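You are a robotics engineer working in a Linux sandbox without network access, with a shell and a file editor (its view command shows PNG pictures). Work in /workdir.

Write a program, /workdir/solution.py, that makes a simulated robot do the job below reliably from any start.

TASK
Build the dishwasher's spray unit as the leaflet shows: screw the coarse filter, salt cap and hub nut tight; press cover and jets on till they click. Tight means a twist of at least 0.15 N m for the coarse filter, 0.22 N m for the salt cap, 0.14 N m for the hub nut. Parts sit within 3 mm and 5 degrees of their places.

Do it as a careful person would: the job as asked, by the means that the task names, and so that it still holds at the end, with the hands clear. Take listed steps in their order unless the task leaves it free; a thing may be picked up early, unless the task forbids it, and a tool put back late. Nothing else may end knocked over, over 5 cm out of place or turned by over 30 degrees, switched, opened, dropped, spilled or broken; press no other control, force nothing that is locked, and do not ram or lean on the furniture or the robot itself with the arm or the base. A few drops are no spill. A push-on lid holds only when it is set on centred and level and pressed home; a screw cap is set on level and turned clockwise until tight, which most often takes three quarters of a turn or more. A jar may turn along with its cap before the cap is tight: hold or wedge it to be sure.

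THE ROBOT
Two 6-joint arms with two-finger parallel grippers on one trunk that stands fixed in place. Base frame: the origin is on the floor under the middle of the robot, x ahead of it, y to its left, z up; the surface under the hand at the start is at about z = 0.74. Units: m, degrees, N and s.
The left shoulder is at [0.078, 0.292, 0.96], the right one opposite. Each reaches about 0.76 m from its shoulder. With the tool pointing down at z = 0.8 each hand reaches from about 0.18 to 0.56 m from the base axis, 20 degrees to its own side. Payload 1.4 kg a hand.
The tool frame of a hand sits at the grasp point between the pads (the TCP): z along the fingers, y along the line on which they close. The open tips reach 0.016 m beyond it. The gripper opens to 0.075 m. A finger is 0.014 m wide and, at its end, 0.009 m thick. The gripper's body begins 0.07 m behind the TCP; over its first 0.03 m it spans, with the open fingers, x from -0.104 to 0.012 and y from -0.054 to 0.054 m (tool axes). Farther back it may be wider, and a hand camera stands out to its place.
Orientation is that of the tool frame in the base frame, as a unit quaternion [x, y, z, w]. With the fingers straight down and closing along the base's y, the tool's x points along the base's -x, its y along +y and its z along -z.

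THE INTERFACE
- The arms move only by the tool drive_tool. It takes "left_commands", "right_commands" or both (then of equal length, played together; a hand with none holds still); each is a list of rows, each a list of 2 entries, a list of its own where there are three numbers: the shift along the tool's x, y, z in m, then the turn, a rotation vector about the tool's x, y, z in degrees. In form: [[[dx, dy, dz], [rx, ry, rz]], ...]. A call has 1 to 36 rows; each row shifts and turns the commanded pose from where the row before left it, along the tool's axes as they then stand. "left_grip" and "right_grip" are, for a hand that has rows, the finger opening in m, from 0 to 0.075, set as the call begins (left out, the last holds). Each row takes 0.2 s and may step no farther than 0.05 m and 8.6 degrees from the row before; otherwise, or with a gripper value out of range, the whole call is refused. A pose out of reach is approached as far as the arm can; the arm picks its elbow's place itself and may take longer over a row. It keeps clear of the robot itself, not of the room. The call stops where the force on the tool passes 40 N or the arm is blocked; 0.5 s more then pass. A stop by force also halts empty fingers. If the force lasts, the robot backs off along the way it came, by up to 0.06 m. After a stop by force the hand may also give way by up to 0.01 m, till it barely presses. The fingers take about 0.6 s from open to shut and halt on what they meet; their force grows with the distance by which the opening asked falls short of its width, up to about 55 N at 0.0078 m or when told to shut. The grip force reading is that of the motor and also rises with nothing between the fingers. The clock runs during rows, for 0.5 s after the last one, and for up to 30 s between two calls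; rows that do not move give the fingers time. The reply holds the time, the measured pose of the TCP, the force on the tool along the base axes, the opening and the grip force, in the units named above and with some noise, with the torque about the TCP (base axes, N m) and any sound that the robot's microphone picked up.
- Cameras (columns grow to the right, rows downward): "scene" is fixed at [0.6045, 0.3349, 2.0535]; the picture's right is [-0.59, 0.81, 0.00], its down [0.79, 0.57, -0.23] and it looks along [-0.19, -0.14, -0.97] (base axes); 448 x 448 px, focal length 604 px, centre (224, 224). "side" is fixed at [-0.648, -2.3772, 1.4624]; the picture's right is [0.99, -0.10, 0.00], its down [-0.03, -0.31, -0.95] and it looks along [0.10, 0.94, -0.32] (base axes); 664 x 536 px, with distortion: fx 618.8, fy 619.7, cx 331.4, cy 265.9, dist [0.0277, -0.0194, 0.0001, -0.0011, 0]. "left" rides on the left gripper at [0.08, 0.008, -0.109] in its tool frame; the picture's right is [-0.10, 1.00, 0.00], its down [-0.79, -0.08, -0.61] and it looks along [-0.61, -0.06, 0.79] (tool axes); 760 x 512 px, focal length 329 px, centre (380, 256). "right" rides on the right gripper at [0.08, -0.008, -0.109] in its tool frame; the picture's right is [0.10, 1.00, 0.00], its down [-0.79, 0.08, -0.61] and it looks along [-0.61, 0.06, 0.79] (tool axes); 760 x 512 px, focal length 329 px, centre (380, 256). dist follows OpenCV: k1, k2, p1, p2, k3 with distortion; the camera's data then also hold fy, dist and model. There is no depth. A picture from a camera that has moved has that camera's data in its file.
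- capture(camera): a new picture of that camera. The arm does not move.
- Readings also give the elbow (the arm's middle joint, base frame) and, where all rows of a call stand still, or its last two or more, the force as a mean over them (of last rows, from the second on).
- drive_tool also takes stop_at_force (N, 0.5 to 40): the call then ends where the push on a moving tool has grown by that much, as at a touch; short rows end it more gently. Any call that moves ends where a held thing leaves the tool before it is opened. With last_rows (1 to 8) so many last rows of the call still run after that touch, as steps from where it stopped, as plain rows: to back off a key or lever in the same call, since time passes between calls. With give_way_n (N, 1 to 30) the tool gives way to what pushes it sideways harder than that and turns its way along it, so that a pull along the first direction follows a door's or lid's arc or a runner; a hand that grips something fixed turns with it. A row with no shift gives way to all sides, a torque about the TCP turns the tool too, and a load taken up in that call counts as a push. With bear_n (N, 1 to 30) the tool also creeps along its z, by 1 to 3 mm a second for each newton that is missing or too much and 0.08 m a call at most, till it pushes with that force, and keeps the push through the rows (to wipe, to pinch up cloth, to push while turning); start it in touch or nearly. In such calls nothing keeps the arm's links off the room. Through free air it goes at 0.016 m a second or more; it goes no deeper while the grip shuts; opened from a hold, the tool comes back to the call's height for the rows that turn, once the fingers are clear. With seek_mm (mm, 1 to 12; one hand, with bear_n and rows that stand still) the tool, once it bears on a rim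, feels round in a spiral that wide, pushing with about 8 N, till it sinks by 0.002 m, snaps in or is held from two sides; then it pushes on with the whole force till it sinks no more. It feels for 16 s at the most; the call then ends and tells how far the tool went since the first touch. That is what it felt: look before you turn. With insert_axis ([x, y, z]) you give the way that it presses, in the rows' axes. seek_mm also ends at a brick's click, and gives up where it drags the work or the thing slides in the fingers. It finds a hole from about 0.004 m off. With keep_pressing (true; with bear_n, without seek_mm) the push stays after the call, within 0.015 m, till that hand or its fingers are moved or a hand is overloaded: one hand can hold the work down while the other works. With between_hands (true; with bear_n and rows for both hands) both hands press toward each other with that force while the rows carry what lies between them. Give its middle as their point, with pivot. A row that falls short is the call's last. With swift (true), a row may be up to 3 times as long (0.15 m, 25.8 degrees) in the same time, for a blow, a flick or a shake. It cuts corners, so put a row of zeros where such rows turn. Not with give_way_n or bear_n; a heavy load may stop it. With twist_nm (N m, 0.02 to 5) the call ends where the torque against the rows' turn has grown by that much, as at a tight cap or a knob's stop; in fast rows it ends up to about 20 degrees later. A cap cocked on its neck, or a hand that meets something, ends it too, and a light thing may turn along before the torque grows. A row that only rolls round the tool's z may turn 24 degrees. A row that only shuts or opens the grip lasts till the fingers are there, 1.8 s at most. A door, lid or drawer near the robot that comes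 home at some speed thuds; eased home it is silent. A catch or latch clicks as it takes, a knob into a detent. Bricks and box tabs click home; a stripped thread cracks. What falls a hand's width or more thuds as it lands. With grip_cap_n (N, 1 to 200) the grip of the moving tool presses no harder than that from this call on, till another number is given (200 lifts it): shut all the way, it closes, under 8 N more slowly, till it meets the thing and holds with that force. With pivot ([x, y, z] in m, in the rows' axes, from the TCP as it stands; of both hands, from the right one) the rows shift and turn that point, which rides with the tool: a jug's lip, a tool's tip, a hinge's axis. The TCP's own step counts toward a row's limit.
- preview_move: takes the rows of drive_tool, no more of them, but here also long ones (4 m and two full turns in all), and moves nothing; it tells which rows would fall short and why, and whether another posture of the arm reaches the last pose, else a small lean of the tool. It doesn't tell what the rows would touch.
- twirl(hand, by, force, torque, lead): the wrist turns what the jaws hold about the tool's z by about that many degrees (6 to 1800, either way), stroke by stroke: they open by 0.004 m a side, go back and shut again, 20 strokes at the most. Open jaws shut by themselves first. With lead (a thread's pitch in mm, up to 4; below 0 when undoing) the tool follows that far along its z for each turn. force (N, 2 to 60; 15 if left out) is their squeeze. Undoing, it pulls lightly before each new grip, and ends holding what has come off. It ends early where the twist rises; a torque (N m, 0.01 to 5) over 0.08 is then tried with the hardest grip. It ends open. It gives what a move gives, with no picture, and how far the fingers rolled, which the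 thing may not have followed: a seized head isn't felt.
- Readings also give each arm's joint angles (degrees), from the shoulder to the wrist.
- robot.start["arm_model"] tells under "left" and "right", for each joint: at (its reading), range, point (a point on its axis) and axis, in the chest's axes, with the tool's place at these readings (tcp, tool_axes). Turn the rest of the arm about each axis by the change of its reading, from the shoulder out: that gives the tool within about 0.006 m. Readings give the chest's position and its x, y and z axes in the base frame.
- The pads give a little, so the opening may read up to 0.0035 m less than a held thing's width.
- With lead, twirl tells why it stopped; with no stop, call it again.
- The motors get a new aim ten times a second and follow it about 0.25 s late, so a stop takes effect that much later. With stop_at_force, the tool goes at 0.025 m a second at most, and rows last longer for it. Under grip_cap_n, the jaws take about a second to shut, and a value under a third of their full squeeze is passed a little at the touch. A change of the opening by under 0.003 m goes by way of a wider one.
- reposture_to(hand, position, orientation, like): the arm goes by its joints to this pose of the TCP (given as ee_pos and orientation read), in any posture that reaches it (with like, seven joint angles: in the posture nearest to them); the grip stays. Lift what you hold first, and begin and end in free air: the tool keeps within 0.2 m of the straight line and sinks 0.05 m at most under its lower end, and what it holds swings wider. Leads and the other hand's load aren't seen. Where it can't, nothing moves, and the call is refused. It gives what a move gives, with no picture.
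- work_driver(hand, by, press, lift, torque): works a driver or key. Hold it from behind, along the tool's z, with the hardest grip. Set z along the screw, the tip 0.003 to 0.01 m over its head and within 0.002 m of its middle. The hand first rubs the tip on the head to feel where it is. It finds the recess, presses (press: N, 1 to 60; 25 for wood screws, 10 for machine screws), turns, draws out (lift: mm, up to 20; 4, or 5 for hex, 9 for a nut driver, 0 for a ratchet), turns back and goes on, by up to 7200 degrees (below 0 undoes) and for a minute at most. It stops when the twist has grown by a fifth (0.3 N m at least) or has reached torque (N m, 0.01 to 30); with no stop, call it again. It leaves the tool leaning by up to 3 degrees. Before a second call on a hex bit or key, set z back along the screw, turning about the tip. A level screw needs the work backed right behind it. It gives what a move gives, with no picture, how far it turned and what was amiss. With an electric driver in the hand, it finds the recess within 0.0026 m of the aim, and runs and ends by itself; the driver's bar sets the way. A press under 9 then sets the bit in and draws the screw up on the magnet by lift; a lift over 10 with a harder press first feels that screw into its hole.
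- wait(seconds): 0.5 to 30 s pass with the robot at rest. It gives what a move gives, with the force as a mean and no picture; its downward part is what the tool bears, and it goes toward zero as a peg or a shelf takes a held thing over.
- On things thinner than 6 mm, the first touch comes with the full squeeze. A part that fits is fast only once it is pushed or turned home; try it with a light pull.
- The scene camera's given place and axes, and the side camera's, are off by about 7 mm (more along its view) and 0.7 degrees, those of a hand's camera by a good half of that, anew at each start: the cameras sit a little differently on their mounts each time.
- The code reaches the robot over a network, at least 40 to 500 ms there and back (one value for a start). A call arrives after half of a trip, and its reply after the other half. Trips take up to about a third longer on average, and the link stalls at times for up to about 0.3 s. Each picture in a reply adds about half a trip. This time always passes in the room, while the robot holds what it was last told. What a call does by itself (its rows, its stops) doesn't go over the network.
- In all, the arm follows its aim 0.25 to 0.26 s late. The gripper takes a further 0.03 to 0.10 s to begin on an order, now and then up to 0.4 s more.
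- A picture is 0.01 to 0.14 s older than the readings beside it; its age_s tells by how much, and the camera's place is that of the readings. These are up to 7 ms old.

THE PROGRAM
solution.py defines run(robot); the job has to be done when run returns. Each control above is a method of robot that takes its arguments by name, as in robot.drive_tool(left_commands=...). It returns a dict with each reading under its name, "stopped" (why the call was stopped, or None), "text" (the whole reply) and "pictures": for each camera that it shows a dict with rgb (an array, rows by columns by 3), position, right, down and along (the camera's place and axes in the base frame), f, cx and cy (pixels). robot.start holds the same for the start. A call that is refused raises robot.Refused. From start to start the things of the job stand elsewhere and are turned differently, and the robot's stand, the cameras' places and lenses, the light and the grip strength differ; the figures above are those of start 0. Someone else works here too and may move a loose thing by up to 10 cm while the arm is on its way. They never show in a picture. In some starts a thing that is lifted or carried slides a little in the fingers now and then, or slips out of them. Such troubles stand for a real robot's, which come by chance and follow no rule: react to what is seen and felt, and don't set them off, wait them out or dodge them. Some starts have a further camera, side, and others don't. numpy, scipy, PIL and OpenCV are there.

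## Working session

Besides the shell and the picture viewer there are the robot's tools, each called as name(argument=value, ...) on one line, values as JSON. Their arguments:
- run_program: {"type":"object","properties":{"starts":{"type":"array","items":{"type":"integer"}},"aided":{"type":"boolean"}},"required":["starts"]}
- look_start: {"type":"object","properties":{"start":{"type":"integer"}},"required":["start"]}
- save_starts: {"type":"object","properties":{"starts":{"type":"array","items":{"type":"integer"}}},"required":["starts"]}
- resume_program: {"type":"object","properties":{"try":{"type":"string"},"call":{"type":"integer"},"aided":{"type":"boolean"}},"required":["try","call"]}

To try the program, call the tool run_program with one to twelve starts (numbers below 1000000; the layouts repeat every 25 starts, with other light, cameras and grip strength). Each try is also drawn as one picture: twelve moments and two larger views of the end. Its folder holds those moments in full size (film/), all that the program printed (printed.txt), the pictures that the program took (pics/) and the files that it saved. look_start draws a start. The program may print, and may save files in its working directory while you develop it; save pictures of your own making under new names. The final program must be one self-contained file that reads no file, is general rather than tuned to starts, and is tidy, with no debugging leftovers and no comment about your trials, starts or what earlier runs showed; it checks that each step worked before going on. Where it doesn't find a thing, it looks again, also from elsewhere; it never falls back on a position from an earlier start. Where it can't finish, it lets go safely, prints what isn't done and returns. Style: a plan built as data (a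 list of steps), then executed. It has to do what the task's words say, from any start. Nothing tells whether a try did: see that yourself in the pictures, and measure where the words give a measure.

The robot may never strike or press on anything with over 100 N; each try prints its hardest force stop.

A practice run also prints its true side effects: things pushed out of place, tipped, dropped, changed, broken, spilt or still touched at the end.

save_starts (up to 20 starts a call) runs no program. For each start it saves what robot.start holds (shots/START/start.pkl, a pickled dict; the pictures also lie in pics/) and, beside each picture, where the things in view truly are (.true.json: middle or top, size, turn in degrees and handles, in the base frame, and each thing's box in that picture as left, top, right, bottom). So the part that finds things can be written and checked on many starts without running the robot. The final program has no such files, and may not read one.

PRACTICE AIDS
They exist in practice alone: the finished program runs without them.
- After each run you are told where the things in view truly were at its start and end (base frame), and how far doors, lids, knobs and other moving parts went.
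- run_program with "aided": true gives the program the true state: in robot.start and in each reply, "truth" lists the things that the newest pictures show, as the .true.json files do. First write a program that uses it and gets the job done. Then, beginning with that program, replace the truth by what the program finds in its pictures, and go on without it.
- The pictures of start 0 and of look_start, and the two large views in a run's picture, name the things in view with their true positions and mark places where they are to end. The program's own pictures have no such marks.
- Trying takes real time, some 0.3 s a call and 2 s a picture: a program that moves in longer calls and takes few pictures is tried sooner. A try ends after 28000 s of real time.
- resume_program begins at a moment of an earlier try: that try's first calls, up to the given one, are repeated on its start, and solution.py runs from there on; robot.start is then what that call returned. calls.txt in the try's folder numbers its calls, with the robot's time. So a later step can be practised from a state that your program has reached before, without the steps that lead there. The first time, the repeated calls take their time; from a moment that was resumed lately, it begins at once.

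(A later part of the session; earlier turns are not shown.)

```bash
cd /workdir; cat src/geom.py src/shape.py src/models.py src/parts.py
```

```text
import re
from dataclasses import dataclass, replace
from functools import cached_property, lru_cache
from itertools import product

import cv2
import numpy as np
from scipy.optimize import least_squares
from scipy.spatial.transform import Rotation

# ---------------------------------------------------------------- poses (4 x 4 matrices)

X, Y, Z = np.eye(3)


def unit(v):
    return v / (np.linalg.norm(v, axis=-1, keepdims=True) + 1e-12)


def dot(a, b):
    return np.sum(a * b, -1)


def rot(vector):
    """The rotation matrices of rotation vectors in radians."""
    return Rotation.from_rotvec(np.array(vector, float).reshape(-1, 3)).as_matrix().reshape(np.shape(vector) + (3,))


def turn(axis, degrees):
    return rot(axis * np.radians(degrees)[..., None])


def rotvec(matrix):
    return Rotation.from_matrix(matrix).as_rotvec()


def turned(rotation, vector):
    return (rotation @ np.asarray(vector, float)[..., None])[..., 0]


def angle_about(axis, a, b):
    """The degrees by which a has to turn about the axis to point like b."""
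    return np.degrees(np.arctan2(dot(axis, np.cross(a, b)), dot(a, b) - dot(a, axis) * dot(b, axis)))


def pose(position=(0, 0, 0), rotation=np.eye(3)):
    T = np.zeros(np.broadcast_shapes(np.shape(position)[:-1], rotation.shape[:-2]) + (4, 4))
    T[..., :3, :3], T[..., :3, 3], T[..., 3, 3] = rotation, position, 1
    return T


def inverse(T):
    back = np.swapaxes(T[..., :3, :3], -1, -2)
    return pose(-turned(back, T[..., :3, 3]), back)


def apply(T, points):
    """The points as a pose carries them; for many poses, all of the points for each."""
    return np.asarray(points) @ np.swapaxes(T[..., :3, :3], -1, -2) + (T[:3, 3] if T.ndim == 2 else T[:, None, :3, 3])


def nudged(T, step):
    """T shifted by step[:3] and turned about its own origin by step[3:], along the outer axes."""
    return pose(T[..., :3, 3] + step[..., :3], rot(step[..., 3:]) @ T[..., :3, :3])


def difference(A, B):
    """The step that nudges B into A."""
    return np.concatenate([A[..., :3, 3] - B[..., :3, 3], rotvec(A[..., :3, :3] @ np.swapaxes(B[..., :3, :3], -1, -2))], -1)


def shifted(T, shift):
    return pose(T[..., :3, 3] + shift, T[..., :3, :3])


def heading(T):
    return np.degrees(np.arctan2(T[1, 0], T[0, 0]))


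def wrap(degrees, period=360.0):
    return (degrees + period / 2) % period - period / 2


# ---------------------------------------------------------------- shapes of things

# A cue weighs lightness, red against green and yellow against blue so that a thing stands out from its ground.
ANY, LIGHT, DARK, GREY = (0, 0, 0), (1, 0, 0), (-1, 0, 0), (0, -0.5, -2)


class Shape:
    """A thing as a camera sees it: points along its edges, and solids that hide what lies behind.

    An edge point has a tangent, the normals of its two faces, the radius of its rounding and a cue. It
    counts where it is part of the outline or, if it is a crease, wherever one of its faces is seen.
    """

    def __init__(self, boxes=(), tubes=()):
        self.edges = np.zeros((0, 17))
        self.boxes, self.tubes = [np.array(box) for box in boxes], list(tubes)

    @cached_property
    def bounds(self):
        corners = np.vstack(self.boxes + [[(x - r, y - r, low), (x + r, y + r, high)] for x, y, _, r, low, high in self.tubes] + [self.edges[:, :3]])
        return np.array([corners.min(0), corners.max(0)])

    def edge(self, points, tangent, one, other, bevel=0.0, cue=ANY, crease=False):
        rows = np.zeros((len(points), 17))
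        rows[:, 0:3] = points - bevel * (np.asarray(one) + other)
        rows[:, 3:6], rows[:, 6:9], rows[:, 9:12], rows[:, 12:] = tangent, one, other, (bevel, crease, *cue)
        self.edges = np.vstack([self.edges, rows])

    def circle(self, centre, radius, face=1, hole=False, count=48, **look):
        """The upper (face 1) or lower (face -1) rim of an upright cylinder or hole."""
        angles = (np.arange(count) + 0.5) * 2 * np.pi / count
        out = np.c_[np.cos(angles), np.sin(angles), np.zeros(count)]
        self.edge(centre + radius * out, np.cross(Z, out), face * Z, -out if hole else out, **look)

    def line(self, start, end, one, other, count=20, **look):
        start, end = np.array(start), np.array(end)
        self.edge(start + np.linspace(0.06, 0.94, count)[:, None] * (end - start), unit(end - start), one, other, **look)

    def cylinder(self, radius, low, high, xy=(0, 0), bore=0.0, bevel=0.0005, cue=ANY, count=48, foot=True):
        self.circle((*xy, high), radius, count=count, bevel=bevel, cue=cue)
        if foot:
            self.circle((*xy, low), radius, face=-1, count=count, bevel=bevel, cue=cue)
        heights = np.linspace(low, high, 3 + min(10, int(count * (high - low) / (6 * radius))))[1:-1]
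        for side in (1, -1):
            self.edge([(*xy, z) for z in heights], side * Z, np.zeros(3), np.zeros(3), bevel=radius, cue=cue)
        self.tubes.append((*xy, bore, radius, low, high))
        return self

    def block(self, low, high, count=10, **look):
        corners = np.array([low, high])
        for a, b, c in ((0, 1, 2), (1, 2, 0), (2, 0, 1)):
            for i, j in ((0, 0), (0, 1), (1, 0), (1, 1)):
                ends = corners.copy()
                ends[:, b], ends[:, c] = corners[i, b], corners[j, c]
                self.line(*ends, (2 * i - 1) * np.eye(3)[b], (2 * j - 1) * np.eye(3)[c],
                          count=int(count * np.ptp(ends[:, a]) / np.ptp(corners, axis=0).max() + 0.5), **look)
        self.boxes.append(corners)

    def outline(self, eye):
        """The edge points as they lie for an eye there, the way out of the thing at each, and which of them show."""
        core, tangent, one, other = np.hsplit(self.edges[:, :12], 4)
        bevel = self.edges[:, 12:13]
        ray = core - eye
        across = ray - np.sum(ray * tangent, 1, keepdims=True) * tangent
        out = unit(np.cross(tangent, ray))
        flank = ~one.any(1)
        fronts = (np.sum(one * ray, 1) < 0).astype(int) + (np.sum(other * ray, 1) < 0)
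        creased = (fronts == 2) & (self.edges[:, 13] > 0)
        out *= np.where(flank | (np.sum(out * np.where(creased[:, None], other, one + other), 1) > 0), 1, -1)[:, None]
        sine = np.clip(bevel / (np.linalg.norm(across, axis=1, keepdims=True) + 1e-9), 0, 0.99)
        lean = np.where(creased[:, None], unit(one + other), out * np.sqrt(1 - sine ** 2) - unit(across) * sine)
        return core + bevel * lean, out, flank | (fronts == 1) | creased

    def hides(self, eye, points, margin=0.0):
        """Which of the points the thing's solids hide from the eye."""
        ray = points - eye
        ray = np.where(np.abs(ray) < 1e-9, 1e-9, ray)
        hidden = np.zeros(len(points), bool)
        for low, high in self.boxes:
            a, b = (low - margin - eye) / ray, (high + margin - eye) / ray
            hidden |= np.maximum(np.minimum(a, b).max(1), 0) < np.minimum(np.maximum(a, b).min(1), 1)
        for x, y, bore, radius, low, high in self.tubes:
            a, b = (low - margin - eye[2]) / ray[:, 2], (high + margin - eye[2]) / ray[:, 2]
            enter, leave = np.maximum(np.minimum(a, b), 0), np.minimum(np.maximum(a, b), 1)
            offset, flat = eye[:2] - (x, y), ray[:, :2]
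            nearest = np.clip(-(flat @ offset) / np.sum(flat * flat, 1), enter, leave)
            near, first, last = (np.linalg.norm(offset + t[:, None] * flat, axis=1) for t in (nearest, enter, leave))
            hidden |= (enter < leave) & (near < radius + margin) & (np.maximum(first, last) > bore - margin)
        return hidden

    def distance(self, points):
        """How far each point lies outside the thing's solids."""
        nearest = np.full(points.shape[:-1], np.inf)
        for low, high in self.boxes:
            beyond = np.maximum(low - points, points - high)
            nearest = np.minimum(nearest, np.linalg.norm(np.maximum(beyond, 0), axis=-1) + np.minimum(beyond.max(-1), 0))
        for x, y, _, radius, low, high in self.tubes:
            side = np.hypot(points[..., 0] - x, points[..., 1] - y) - radius
            end = np.maximum(low - points[..., 2], points[..., 2] - high)
            outside = np.hypot(np.maximum(side, 0), np.maximum(end, 0))
            nearest = np.minimum(nearest, outside + np.minimum(np.maximum(side, end), 0))
        return nearest


# The tub's frame stands on the bench under the post, with y toward the sump. Each part's frame is under its middle.
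BENCH = 0.74
NECK, SUMP, DRAIN = (0, -0.078), (0, 0.095), (-0.036, 0.040)
BELLY, FLOOR, DECK, RIM, NECK_TOP, SHOULDER, POST_TOP = 0.020, 0.056, 0.075, 0.0815, 0.0935, 0.098, 0.132
PEGS = (0.130, 0.072)


def tub_shape():
    shape, side, near, step, far = Shape(), 0.075, -0.110, -0.050, 0.150
    for s in (1, -1):
        shape.line((s * side, near, DECK), (s * side, step - 0.003, DECK), Z, s * X, 12, cue=DARK)
        shape.line((s * side, step, RIM), (s * side, far, RIM), Z, s * X, 36, cue=DARK, bevel=0.0027)
        shape.line((s * side, near, BELLY), (s * side, near, DECK), -Y, s * X, 6, cue=DARK)
        shape.boxes.append(np.sort([(s * 0.0735, step, BELLY), (s * 0.067, far - 0.0015, RIM - 0.0015)], axis=0))
    shape.line((-side, near, DECK), (side, near, DECK), Z, -Y, 28, cue=DARK)
    shape.line((-side, far, RIM), (side, far, RIM), Z, Y, 28, cue=DARK, bevel=0.0027)
    shape.boxes += [np.array(box) for box in (
        ((-side, near, BELLY), (side, step, DECK)), ((-side, step, BELLY), (side, far, FLOOR)),
        ((-0.0735, step, BELLY), (0.0735, step + 0.008, RIM - 0.0015)),
        ((-0.0735, far - 0.008, BELLY), (0.0735, far - 0.0015, RIM - 0.0015)))]
    shape.cylinder(0.0201, DECK, NECK_TOP, NECK, bevel=0.0017, cue=LIGHT, foot=False)
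    shape.circle((*NECK, NECK_TOP), 0.016, hole=True, crease=True, cue=LIGHT)
    shape.cylinder(0.014, FLOOR, SHOULDER, bevel=0.0015, cue=LIGHT, foot=False, count=32)
    shape.cylinder(0.009, SHOULDER - 0.003, POST_TOP, bevel=0.0007, cue=LIGHT, foot=False, count=32)
    shape.circle((*SUMP, FLOOR), 0.0284, hole=True, crease=True, cue=LIGHT)
    shape.circle((*DRAIN, FLOOR), 0.0095, hole=True, crease=True, cue=LIGHT, count=24)
    return shape


# One finger's outline as its own camera sees it, in the tool's frame with the fingers shut.
FINGER = np.array([(-44.0, 1.65, -28), (-7.8, -0.2, 15), (4.7, 0.1, 16.3), (5.6, 2.6, 16), (5.7, 7.3, -11.3), (6.4, 22.8, -50)]) / 1000


def finger_corners(width, side):
    return (FINGER + (0, width / 2, 0)) * (1, side, 1)


def fingers_shape(width):
    shape = Shape()
    for side in (1, -1):
        corners = finger_corners(width, side)
        for start, end, count in zip(corners, corners[1:], (13, 4, 1, 8, 12)):
            points = start + np.arange(1, count + 1)[:, None] / (count + 2 if count > 12 else count + 1) * (end - start)
            shape.edge(points, side * unit(end - start), np.zeros(3), np.zeros(3), cue=DARK)
    return shape


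def hand_spheres(width):
    """Rows of centre and radius that fill the fingers, the gripper's body, the camera and the wrist."""
    finger = [(x, r, z, r) for z, r, xs in (
        (10.5, 4.5, (-7, -2.5, 2.5)), (3, 4.7, (-17, -7, 2.3)), (-6, 5.5, (-29, -14, 1.5)),
        (-17, 8, (-41, -21, -1)), (-30, 10.5, (-57, -39, -21, -3)), (-46, 12, (-75, -52, -28, -5))) for x in xs]
    finger = np.array(finger) + (0, 500 * width, 0, 0)
    body = [(x, y, -74, 17) for x in np.linspace(-91, -1, 5) for y in np.linspace(-41, 41, 4)]
    behind = [(82, -10, -104, 20), (82, 10, -104, 20), (84, 0, -126, 24), (40, 0, -125, 24), (-44, 0, -135, 64), (-44, 0, -195, 60), (-44, 0, -255, 60)]
    return np.vstack([finger, finger * (1, -1, 1, 1), body, behind]) / 1000


TUB = tub_shape()
# What else stands around the tub: its feet and hose, the wall, the next kit, and the leaflet, which leans away.
FIXTURES = Shape(
    boxes=[((-0.101, -0.102, 0), (0.101, -0.076, 0.007)), ((-0.101, 0.114, 0), (-0.05, 0.141, 0.007)), ((0.05, 0.114, 0), (0.101, 0.141, 0.007)),
           ((0.07, 0.083, 0.022), (0.101, 0.107, 0.048)), ((-0.5, 0.415, 0), (0.6, 0.5, 1)), ((0.008, -0.495, 0), (0.108, -0.425, 0.08)),
           ((-0.2, -0.9, 0), (0.3, -0.475, 0.08)), ((0.125, -0.5, 0), (0.225, -0.43, 0.02))],
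    tubes=[(-0.05, -0.41, 0, 0.021, 0, 0.05)])
LEAFLET = Shape(boxes=[((0, -0.22, -0.05), (0.3, 0.27, 0.33))]), pose((0.280, 0, 0), turn(Y, 34.0))
BENCH_EDGE = Shape(boxes=[((-0.5, -1, -0.1), (-0.125, 1, 0.1))]), pose()
AREA = (-0.19, -0.46), (0.30, 0.40)
# The robot's trunk in its base frame: a slab, a mast and the feet of both arms.
TRUNK = Shape(boxes=[((-0.08, -0.43, 0.795), (0.168, 0.43, 0.865))], tubes=[(x, y, 0, 0.055, 0.86, 1.2) for x, y in ((0, 0), (0.06, 0.3), (0.06, -0.3))])


# ---------------------------------------------------------------- the parts

RED, ORANGE, YELLOW, GREEN, BLUE = (0, 1, 0), (0, 0.5, 0.5), (0, 0, 0.9), (0, -1, 0), (0, -0.3, -0.8)
STEEL = (0.35, -0.4, -1.8)


def knob_shape(radius, height, bevel, cue):
    return Shape().cylinder(radius, 0, height, bevel=bevel, cue=cue)


def ring_shape(radius, bore, height, cue):
    shape = Shape().cylinder(radius, 0, height, bore=bore, cue=cue)
    shape.circle((0, 0, height), bore, hole=True, cue=cue)
    shape.circle((0, 0, 0), bore, hole=True, face=-1, cue=cue)
    return shape


def fine_filter_shape():
    shape = Shape().cylinder(0.0282, 0.052, 0.0657, bore=0.0247, bevel=0.0001, cue=BLUE, count=64)
    shape.circle((0, 0, 0.0657), 0.0247, hole=True, cue=BLUE)
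    shape.circle((0, 0, 0), 0.0282, face=-1, cue=BLUE)
    shape.tubes.append((0, 0, 0.024, 0.0275, 0, 0.052))
    return shape


def coarse_filter_shape():
    shape = Shape().cylinder(0.0281, 0.040, 0.045, cue=STEEL, count=64).cylinder(0.0224, 0, 0.040, count=32)
    shape.circle((0, 0, 0.045), 0.0181, hole=True, crease=True, cue=LIGHT, count=32)
    shape.block((-0.0246, -0.006, 0.045), (0.0246, 0.006, 0.0557), count=16, bevel=0.0012)
    return shape


PLATE_HOLES, PLATE_HANDLE = ((-0.0452, 0.0292), (0.0502, 0.0152)), np.array([(-0.0072, -0.0424, 0.003), (0.031, -0.0292, 0.0187)])


def plate_shape():
    shape = Shape()
    shape.block((-0.0932, -0.0682, 0), (0.0932, 0.0682, 0.003), count=40, cue=GREY)
    shape.boxes.clear()
    for x, radius in PLATE_HOLES:
        shape.circle((x, 0, 0.003), radius, hole=True, crease=True, cue=STEEL)
    shape.block(*PLATE_HANDLE, count=10, bevel=0.001)
    shape.boxes.append(np.array([(-0.093, -0.068, 0), (0.093, 0.068, 0.002)]))
    return shape


BLADE = ((0.022, 0.0503, 0.140), (0.0186, 0.0208, 0.0126))
BLADE_TOP, HUB_TOP, PEG_TOP = 0.013, 0.016, 0.018


def spray_arm_shape():
    shape = Shape().cylinder(0.023, 0, HUB_TOP, bore=0.0094, bevel=0.002)
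    shape.circle((0, 0, HUB_TOP), 0.0094, hole=True, crease=True, cue=LIGHT, count=32)
    for end in (1, -1):
        for peg in PEGS:
            shape.cylinder(0.00385, BLADE_TOP, PEG_TOP, (end * peg, 0), bevel=0.0003, cue=DARK, count=12)
        for side, (height, face) in product((1, -1), ((BLADE_TOP, Z), (0.003, -Z))):
            corners = np.c_[np.transpose(BLADE) * (end, side), [height] * 3]
            for a, b, count in zip(corners, corners[1:], (5, 18)):
                shape.line(a, b, face, unit(np.cross(b - a, Z)) * -end * side, count, bevel=0.001)
        shape.line((end * 0.1492, -0.004, BLADE_TOP), (end * 0.1492, 0.004, BLADE_TOP), Z, end * X, 3, bevel=0.001)
    shape.boxes += [np.array([(-x, -y, 0.003), (x, y, BLADE_TOP - 0.001)]) for x, y in ((0.148, 0.011), (0.105, 0.015), (0.075, 0.018))]
    return shape


REST_TOP = 0.014


def rest_shape():
    shape = Shape()
    shape.block((-0.062, -0.032, 0), (0.062, 0.032, 0.004), count=24, cue=STEEL)
    shape.boxes.append(np.array([(-0.059, -0.009, 0), (0.059, 0.009, REST_TOP)]))
    return shape


@dataclass(frozen=True)
class Grip:
    """The fingers close on this width, over a point of the part and with their tips at a height above its foot."""
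    width: float
    height: float
    yaws: tuple = ()  # of the tool against the part; none if any will do
    xy: tuple = (0, 0)


@dataclass(frozen=True)
class Kind:
    name: str
    shape: Shape
    paint: tuple      # red against green, yellow against blue, and the tolerance, as shares of the brightness
    face: float       # the height of what is seen from above
    grips: tuple      # the first one mounts the part; the others only fetch it
    period: int = 0   # the turn after which the part looks the same; 0 if it is round

    @cached_property
    def radius(self):
        return np.hypot(*self.shape.outline(100 * Z)[0][:, :2].T).max()

    @cached_property
    def spheres(self):
        """Rows of centre and radius that roughly fill the part."""
        step = min(0.008, self.radius / 2)
        across = np.arange(-int(self.radius / step), int(self.radius / step) + 1)[::1 if self.radius < 0.02 else 2] * step
        grid = np.stack(np.meshgrid(across, across, np.arange(step, 0.07, 2 * step)), -1).reshape(-1, 3)
        grid = grid[self.shape.distance(grid) < step * 0.9]
        return np.c_[grid, np.full(len(grid), step)]


WHITE_PAINT, STEEL_PAINT, ORANGE_PAINT, BLUE_PAINT = (-0.004, -0.009, 0.07), (-0.012, -0.026, 0.036), (0.22, 0.24, 0.1), (-0.10, -0.26, 0.1)
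ACROSS = (0, 180)
KINDS = {kind.name: kind for kind in (
    Kind("mesh plate", plate_shape(), STEEL_PAINT, 0.003, (Grip(0.012, 0.005, ACROSS, (0.010, -0.036)),), 360),
    Kind("spray arm", spray_arm_shape(), STEEL_PAINT, BLADE_TOP, (Grip(0.046, 0.004, ACROSS),), 180),
    Kind("washer rest", rest_shape(), (-0.038, -0.003, 0.036), 0.004, (), 180),
    Kind("fine filter", fine_filter_shape(), BLUE_PAINT, 0.066, (Grip(0.056, 0.057),)),
    Kind("coarse filter", coarse_filter_shape(), STEEL_PAINT, 0.046, (Grip(0.012, 0.0475, ACROSS), Grip(0.056, 0.034)), 180),
    Kind("salt cap", knob_shape(0.026, 0.020, 0.0024, GREEN), (-0.26, 0.03, 0.1), 0.020, (Grip(0.052, 0.005),)),
    Kind("salt seal", ring_shape(0.026, 0.021, 0.005, ORANGE), ORANGE_PAINT, 0.005, (Grip(0.052, 0.0005),)),
    Kind("bearing washer", ring_shape(0.017, 0.010, 0.006, YELLOW), (0.065, 0.28, 0.09), 0.006, (Grip(0.034, 0.0005),)),
    Kind("hub nut", knob_shape(0.0165, 0.018, 0.0024, BLUE), BLUE_PAINT, 0.018, (Grip(0.033, 0.004),)),
    Kind("pump cover", knob_shape(0.016, 0.016, 0.0018, ANY), WHITE_PAINT, 0.016, (Grip(0.032, 0.004),)),
    Kind("drain valve", knob_shape(0.009, 0.022, 0.002, RED), (0.37, 0.21, 0.08), 0.022, (Grip(0.018, 0.014),)),
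    Kind("orange jet", knob_shape(0.008, 0.016, 0.0018, ORANGE), ORANGE_PAINT, 0.016, (Grip(0.016, 0.004),)),
    Kind("white jet", knob_shape(0.008, 0.013, 0.0015, ANY), WHITE_PAINT, 0.013, (Grip(0.016, 0.003),)))}
```

```bash
cd /workdir; cat src/vision.py src/world.py
```

```text
# ---------------------------------------------------------------- pictures

OPPONENT = np.float32([(1 / 3, 1 / 3, 1 / 3), (1, -1, 0), (0.5, 0.5, -1)])


def spread(shift, degrees):
    """A covariance for a pose: shift in mm and turn in degrees, each as one number or one for each axis."""
    return np.diag(np.r_[np.ones(3) * shift / 1000, np.radians(np.ones(3) * degrees)] ** 2 + 1e-12)


def reframed(covariance, rotation):
    both = np.kron(np.eye(2), rotation)
    return both @ covariance @ both.T


def sample(image, pixels):
    flat = pixels.astype(np.float32).reshape(len(pixels), -1, 2)
    return cv2.remap(image, flat, None, cv2.INTER_LINEAR, borderMode=cv2.BORDER_REPLICATE).reshape(pixels.shape[:-1] + image.shape[2:])


def contrast(step, cue):
    """How well colour steps (inside minus outside) agree with the cues; with no cue, any step counts."""
    return np.where(cue.any(-1), np.sum(step * cue, -1), np.linalg.norm(step * (1, 1.3, 1.3), axis=-1))


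def hidden(eye, points, things, margin=0.001):
    """Which points lie behind the things, given as pairs of shape and pose."""
    behind = np.zeros(len(points), bool)
    for shape, at in things:
        behind |= shape.hides(apply(inverse(at), eye), apply(inverse(at), points), margin)
    return behind


@dataclass
class Fit:
    pose: np.ndarray
    information: np.ndarray = None
    share: float = 0.0
    count: int = 0

    def good(self, share=0.6, count=12):
        return self.share >= share and self.count >= count


class Picture:
    """A hand camera's picture, white-balanced on the grey fingers, with that camera's pose and the pixels that they leave free."""

    def __init__(self, shot, camera, mount, width):
        self.f, self.centre, self.camera = shot["f"], np.array([shot["cx"], shot["cy"]]) - 0.5, mount
        hand = np.zeros(shot["rgb"].shape[:2], np.uint8)
        for side in (1, -1):
            beyond = np.array([(0.006, 0.026, -0.060), (0.006, 0.026, -0.085), (-0.06, 0.002, -0.085), (-0.06, 0.002, -0.04)])
            corners = np.vstack([finger_corners(width, side), (beyond + (0, width / 2, 0)) * (1, side, 1)])
            cv2.fillPoly(hand, [np.int32(self.project(corners) + 0.5)], 1)
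        grey = np.median(shot["rgb"][:380][hand[:380] > 0], 0) + 1
        self.rgb = shot["rgb"].astype(np.float32) * np.float32(grey.mean() / grey)
        self.colour = self.rgb @ OPPONENT.T
        rail = self.project([(0.006, -0.07, -0.058), (0.006, 0.07, -0.058), (0.006, 0.07, -0.1), (0.006, -0.07, -0.1)])
        cv2.fillPoly(hand, [np.int32(rail)], 1)
        self.free = cv2.dilate(hand, np.ones((7, 7), np.uint8)) == 0
        self.free[:2] = self.free[430:] = self.free[:, :2] = self.free[:, -2:] = False
        self.camera = camera

    def project(self, points):
        local = apply(inverse(self.camera), points)
        return local[..., :2] / np.maximum(local[..., 2:], 0.005) * self.f + self.centre

    def shows(self, pixels):
        whole = np.clip(pixels + 0.5, 0, np.array(self.free.shape[::-1]) - 1).astype(int)
        return self.free[whole[..., 1], whole[..., 0]]

    def screens(self, shape, at, others):
        """Those of the other things that may stand between the camera and this one."""
        def cone(shape, at):
            ray = apply(at, shape.bounds.mean(0)) - self.camera[:3, 3]
            sine = np.linalg.norm(np.ptp(shape.bounds, axis=0)) / 2 / np.linalg.norm(ray)
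            return unit(ray), np.arcsin(sine) if sine < 1 else np.pi
        ray, half = cone(shape, at)
        return [other for other in others if np.arccos(min(1, cone(*other)[0] @ ray)) < half + cone(*other)[1] + 0.05]

    def edges(self, shape, at, others=(), masked=True):
        """The shape's edge points that should show: their indices, places, pixels and outward normals in the picture."""
        eye = apply(inverse(at), self.camera[:3, 3])
        local, out, seen = shape.outline(eye)
        seen &= ~shape.hides(eye, local + 0.0008 * out + 0.002 * unit(eye - local))
        points = apply(at, local)
        pixels = self.project(points)
        if masked:
            seen &= self.shows(pixels)
        seen[seen] = ~hidden(self.camera[:3, 3], points[seen], others)
        index = np.flatnonzero(seen)
        along = unit(self.project(apply(at, local[index] + 1e-4 * shape.edges[index, 3:6])) - pixels[index])
        normals = along[:, ::-1] * (-1, 1)
        outward = self.project(apply(at, local[index] + 1e-4 * out[index])) - pixels[index]
        return index, points[index], pixels[index], normals * np.sign(np.sum(normals * outward, 1, keepdims=True))

    def probe(self, pixels, normals, offsets):
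        """The colours across each edge point at these offsets, averaged a little along the edge."""
        along = normals[:, ::-1] * (-1, 1)
        line = pixels[:, None] + offsets[:, None] * normals[:, None]
        return sum(sample(self.colour, line + step * along[:, None]) for step in (-1.2, 0, 1.2)) / 3

    def sweep(self, shape, at, reach, others=(), masked=True):
        """Slides the shape's outline over the picture, up to reach pixels: the best score and its shift."""
        index, _, pixels, normals = self.edges(shape, at, others, masked)
        if len(index) < 8:
            return 0.0, np.zeros(2)
        keep = slice(None, None, 1 + len(index) // 110)
        pixels, normals, cues = pixels[keep], normals[keep], shape.edges[index[keep], 14:]
        steps = np.linspace(-reach, reach, 2 * min(15, int(reach / 1.5 + 0.99)) + 1)
        shifts = np.stack(np.meshgrid(steps, steps), -1).reshape(-1, 2)
        gap = max(1.8, reach / 15)
        moved = pixels[:, None] + shifts
        step = sample(self.colour, moved - gap * normals[:, None]) - sample(self.colour, moved + gap * normals[:, None])
        strength = np.maximum(contrast(step, cues[:, None]), 0)
        score = np.mean(strength / (strength + 25) * (self.shows(moved) if masked else 1), 0)
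        best = np.argmax(score * (1 - 0.1 * np.sum(shifts ** 2, 1) / max(reach, 1) ** 2))
        return score[best], shifts[best]

    def fit(self, shape, start, covariance, others=(), reach=0.0, masked=True, guess=None):
        """The pose near start (known to within covariance) at which the shape's edges lie on the picture's."""
        at, stiffness, bias = start if guess is None else guess, np.linalg.inv(covariance), 0.0
        prior = np.block([[stiffness, np.zeros((6, 1))], [np.zeros((1, 6)), 1 / 0.25 ** 2]])
        others = self.screens(shape, at, others)
        shift = self.sweep(shape, at, reach, others, masked)[1] if reach else np.zeros(2)
        for span in (7, 5, 4, 3, 2.5, 2, 2) if reach else (4, 3, 2.5, 2, 2):
            index, points, pixels, normals = self.edges(shape, at, others, masked)
            if len(index) < 6:
                return Fit(start)
            offsets = np.arange(-span - 1.5, span + 1.6, 0.5)
            colours = self.probe(pixels + shift, normals, offsets)
            strength = contrast(colours[:, :-4] - colours[:, 4:], shape.edges[index, None, 14:])
            before, middle, after = strength[:, :-2], strength[:, 1:-1], strength[:, 2:]
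            peaks = np.where((middle >= before) & (middle > after), np.maximum(middle, 0), 0)
            best = np.arange(len(index)), np.argmax(np.sqrt(peaks) * np.exp(-(offsets[3:-3] / span) ** 2), 1)
            fine = 0.25 * (before[best] - after[best]) / (before[best] - 2 * middle[best] + after[best] - 1e-6)
            gaps = offsets[3:-3][best[1]] + np.clip(fine, -0.25, 0.25) + normals @ shift - bias
            clear = np.clip((peaks[best] - 4) / 16, 0, 1)

            local = apply(inverse(self.camera), points)
            slope = np.c_[normals, -np.sum(normals * local[:, :2], 1) / local[:, 2]] * self.f / local[:, 2:] @ self.camera[:3, :3].T
            jacobian = np.c_[slope, np.cross(points - at[:3, 3], slope), np.ones(len(index))]
            misses, error = gaps - normals @ shift, np.r_[difference(at, start), bias]
            for _ in range(3):
                weights = clear / (1 + (misses / (0.35 * span)) ** 2) ** 2 / 0.7 ** 2
                normal = jacobian.T @ (weights[:, None] * jacobian)
                step = np.linalg.solve(normal + prior, jacobian.T @ (weights * gaps) - prior @ error)
                misses = gaps - jacobian @ step
            at, bias, shift = nudged(at, step[:6]), bias + step[6], np.zeros(2)
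        hits = (np.abs(misses) < 1.0) & (clear > 0.15)
        information = normal[:6, :6] - np.outer(normal[:6, 6], normal[:6, 6]) / (normal[6, 6] + prior[6, 6])
        return Fit(at, information, hits.mean(), int(hits.sum()))

    def plan(self, height, low, high, cell, others=()):
        """This picture's colours as seen from straight above on a level plane, where they are valid, and their places."""
        xs, ys = (np.arange(a, b, cell) for a, b in zip(low, high))
        points = np.stack([*np.meshgrid(xs, ys, indexing="ij"), np.full((len(xs), len(ys)), height)], -1)
        pixels = self.project(points)
        valid = self.shows(pixels) & (unit(self.camera[:3, 3] - points)[..., 2] > 0.45)
        valid[valid] = ~hidden(self.camera[:3, 3], points[valid], others)
        return sample(cv2.blur(self.colour, (2, 2)), pixels + 0.5), valid, points


def ring_mean(image, valid, inner, outer, cell):
    """The mean of a plan view over a ring around each cell, and the share of that ring that is valid."""
    size = int(outer / cell + 1)
    radius = np.hypot(*np.mgrid[-size:size + 1, -size:size + 1]) * cell
    kernel = np.float32(np.clip((outer - radius) / cell + 0.5, 0, 1) * (np.clip((radius - inner) / cell + 0.5, 0, 1) if inner else 1))
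    total, share = (cv2.filter2D(np.float32(a), -1, kernel / kernel.sum(), borderType=cv2.BORDER_CONSTANT) for a in (image * valid, valid))
    return total / np.maximum(share, 0.05), share


def peaks_of(score, least, apart, most):
    """The cells of the highest peaks of a score, apart cells from each other."""
    score, found = score.copy(), []
    while len(found) < most and score.max() > least:
        i, j = np.unravel_index(np.argmax(score), score.shape)
        found.append((i, j))
        score[max(0, i - apart):i + apart + 1, max(0, j - apart):j + apart + 1] = least
    return found


def find_tub(picture):
    """Looks for the salt neck, a light ring with dark inside and around it, and turns the tub's outline about it."""
    cell, fits = 0.002, []
    colour, valid, points = picture.plan(NECK_TOP, (-0.3, -0.7), (0.4, 0.7), cell)
    light = np.log(colour[..., 0] + 10)
    (inside, _), (ring, seen), (around, _) = (ring_mean(light, valid, *band, cell) for band in ((0, 0.012), (0.016, 0.020), (0.025, 0.031)))
    for i, j in peaks_of((ring - np.maximum(inside, around)) * (seen > 0.6), 0.12, 10, 3):
        starts = [pose(points[i, j] - turn(Z, angle) @ (*NECK, NECK_TOP), turn(Z, angle)) for angle in range(-80, 81, 4)]
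        scores = np.array([[picture.sweep(TUB, at, 9)[0] * len(picture.edges(TUB, at)[0]) ** 0.5] for at in starts])
        for k, _ in peaks_of(scores, 0, 1, 3):
            fit = picture.fit(TUB, starts[k], spread(10, 3), reach=10)
            fits.append(picture.fit(TUB, starts[k], spread(10, 3), reach=4, guess=fit.pose))
            if fits[-1].good(0.86, 150):
                return fits[-1]
    return Fit(pose())


def find_fingers(picture, width, depths):
    """Where the tool lies in a picture whose camera stands at its supposed mount."""
    shape, view = fingers_shape(width), picture.camera[:3, 2]
    starts = sorted((pose(depth * view) for depth in depths), key=lambda at: -picture.sweep(shape, at, 30, masked=False)[0])
    fits = [picture.fit(shape, pose(), spread(4, 0.3), reach=30, masked=False, guess=start) for start in starts[:3]]
    fits = [picture.fit(shape, pose(), spread(4, 0.3), reach=4, masked=False, guess=fit.pose) for fit in fits]
    return max(fits, key=lambda fit: fit.count)


def likeness(colour, paint):
    """From 0 to 1, how well the colours of a plan view match a paint. White must also outshine its surroundings."""
    light = colour[..., 0]
    match = np.clip(1.6 - np.linalg.norm(colour[..., 1:] / (3 * light[..., None] + 10) - paint[:2], axis=-1) / paint[2], 0, 1)
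    if paint is WHITE_PAINT:
        match *= np.clip(5 * light / (cv2.medianBlur(np.uint8(np.minimum(light, 255)), 35) + 1.0) - 5.1, 0, 1)
    return match


@lru_cache(maxsize=None)
def stencil(kind, angle, cell):
    """A filter that weighs a part's top view against a band around it."""
    size = int(kind.radius / cell) + 6
    grid = np.stack([*np.mgrid[-size:size + 1, -size:size + 1] * cell, np.zeros((2 * size + 1,) * 2)], -1)
    inside = np.uint8(kind.shape.hides(100 * Z, grid.reshape(-1, 3) @ turn(Z, angle)).reshape(grid.shape[:2]))
    away = cv2.distanceTransform(1 - inside, cv2.DIST_L2, 3)
    band = (away > 1.5) & (away < 5)
    return np.float32(inside / inside.sum() - band / band.sum())


def candidates(picture, kind, level, area, others):
    """The poses within an area, standing at that level, at which the picture has a patch of a part's colour and form."""
    cell = 0.002 if kind.radius < 0.05 else 0.004
    colour, valid, points = picture.plan(level + kind.face, *area, cell, others)
    match = np.float32((likeness(colour, kind.paint) - 0.5) * valid)
    angles = np.arange(0, kind.period or 1, 5 if kind.radius > 0.12 else 10)
    scores = np.array([cv2.filter2D(match, -1, stencil(kind, angle, cell), borderType=cv2.BORDER_CONSTANT) for angle in angles])
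    for i, j in peaks_of(scores.max(0), 0.33, int(kind.radius / cell), 4):
        starts = [pose(points[i, j] - kind.face * Z, turn(Z, angle)) for angle in angles[scores[:, i, j] > 0.9 * scores[:, i, j].max()]]
        near = picture.screens(kind.shape, starts[0], others)
        yield max(starts, key=lambda at: picture.sweep(kind.shape, at, 4, near)[0]) if kind.period else starts[0]


def painted(picture, kind, at, others):
    """Whether a part's visible top has its colour; a white one must be lighter than the ground on all sides."""
    reach = np.ones(2) * max(kind.radius, 0.036)
    colour, valid, points = picture.plan(at[2, 3] + kind.face, at[:2, 3] - reach, at[:2, 3] + reach, 0.002, others)
    match, colour, points = likeness(colour, kind.paint)[valid], colour[valid], apply(inverse(at), points[valid]) * (1, 1, 0)
    top = kind.shape.hides(100 * Z, points, -0.001)
    if not top.any() or match[top].mean() < 0.5:
        return False
    if kind.paint is WHITE_PAINT:
        band, sector = np.abs(np.hypot(*points.T[:2]) - kind.radius - 0.005) < 0.003, angle_about(Z, X, points) // 45
        return all(np.median(colour[band & (sector == k), 0]) < 0.93 * np.median(colour[top, 0]) for k in np.unique(sector[band]))
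    return True


# ---------------------------------------------------------------- what stands where

@dataclass(eq=False)
class Part:
    kind: Kind
    pose: np.ndarray = None   # in the tub's frame; None while it is not known
    loose: bool = True        # False once it is in a hand or mounted


class Scene:
    """The parts' places as the pictures so far have shown them."""

    def __init__(self, trunk):
        self.fixed = [(TUB, pose()), (FIXTURES, pose()), LEAFLET, (TRUNK, trunk)]
        self.parts = [Part(kind) for kind in KINDS.values() for _ in range(2 if "jet" in kind.name else 1)]
        self.rest = self.named("washer rest")[0]

    def named(self, name):
        return [part for part in self.parts if part.kind.name == name]

    def things(self, *but):
        return self.fixed + [(part.kind.shape, part.pose) for part in self.parts if part.pose is not None and part not in but]

    def level(self, kind, at):
        """The height at which a part would stand there: on the bench, or for a ring on the rest's bar."""
        if kind.face > 0.007 or kind.period:
            return 0.0
        return REST_TOP * (self.rest.pose is None or np.all(np.abs(apply(inverse(self.rest.pose), at[:3, 3])[:2]) < (0.062, 0.014)))

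    def recognise(self, picture, part, at):
        """The part's pose if the picture shows it at about that one, and whether the place was in plain view."""
        kind, others = part.kind, picture.screens(part.kind.shape, at, self.things(part))
        whole = len(picture.edges(kind.shape, at, masked=False)[0])
        shown = len(picture.edges(kind.shape, at, others)[0]) / max(whole, 1)
        steep = unit(picture.camera[:3, 3] - at[:3, 3])[2]
        if shown < 0.55 or steep < 0.5:
            return None, False
        doubt = spread((8, 8, 1.5 * (kind.radius > 0.05)), (0, 0, 8 * bool(kind.period)))
        fit = picture.fit(kind.shape, at, doubt, others, reach=9)
        if kind.period:
            fit = picture.fit(kind.shape, at, doubt, others, reach=3, guess=fit.pose)
        if fit.good(0.64, 0.45 * whole) and (painted(picture, kind, fit.pose, others) or part.pose is not None and fit.share > 0.85):
            return fit.pose, True
        return None, shown > 0.8 and steep > 0.6

    def free(self, part, at):
        """Whether the part could stand there without being inside a fixture or a larger thing."""
        core, smaller = apply(at, part.kind.spheres[:, :3]), [p for p in self.parts[self.parts.index(part):] if p.kind is not part.kind]
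        return all(np.mean(shape.distance(apply(inverse(there), core)) < 0) < 0.25 for shape, there in self.things(part, *smaller))

    def update(self, picture):
        """Follows the loose parts that a picture shows and searches it for missing ones. Returns those it saw."""
        seen = []
        for part in (part for part in self.parts if part.loose):
            found = None
            if part.pose is not None:
                part.pose[2, 3] = self.level(part.kind, part.pose)
                found, plain = self.recognise(picture, part, part.pose)
                if plain or not self.free(part, part.pose):
                    part.pose = found
            if part.pose is None:
                part.pose = found = self.search(picture, part)
            if found is not None:
                seen.append(part)
        return seen

    def search(self, picture, part):
        for level in {self.level(part.kind, self.rest.pose), 0.0} if self.rest.pose is not None else {self.level(part.kind, pose())}:
            for at in candidates(picture, part.kind, level, AREA, self.fixed[:1]):
                if self.level(part.kind, at) == level and self.free(part, at):
                    found = self.recognise(picture, part, at)[0]
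                    if found is not None and self.free(part, found):
                        return found
        return None
```

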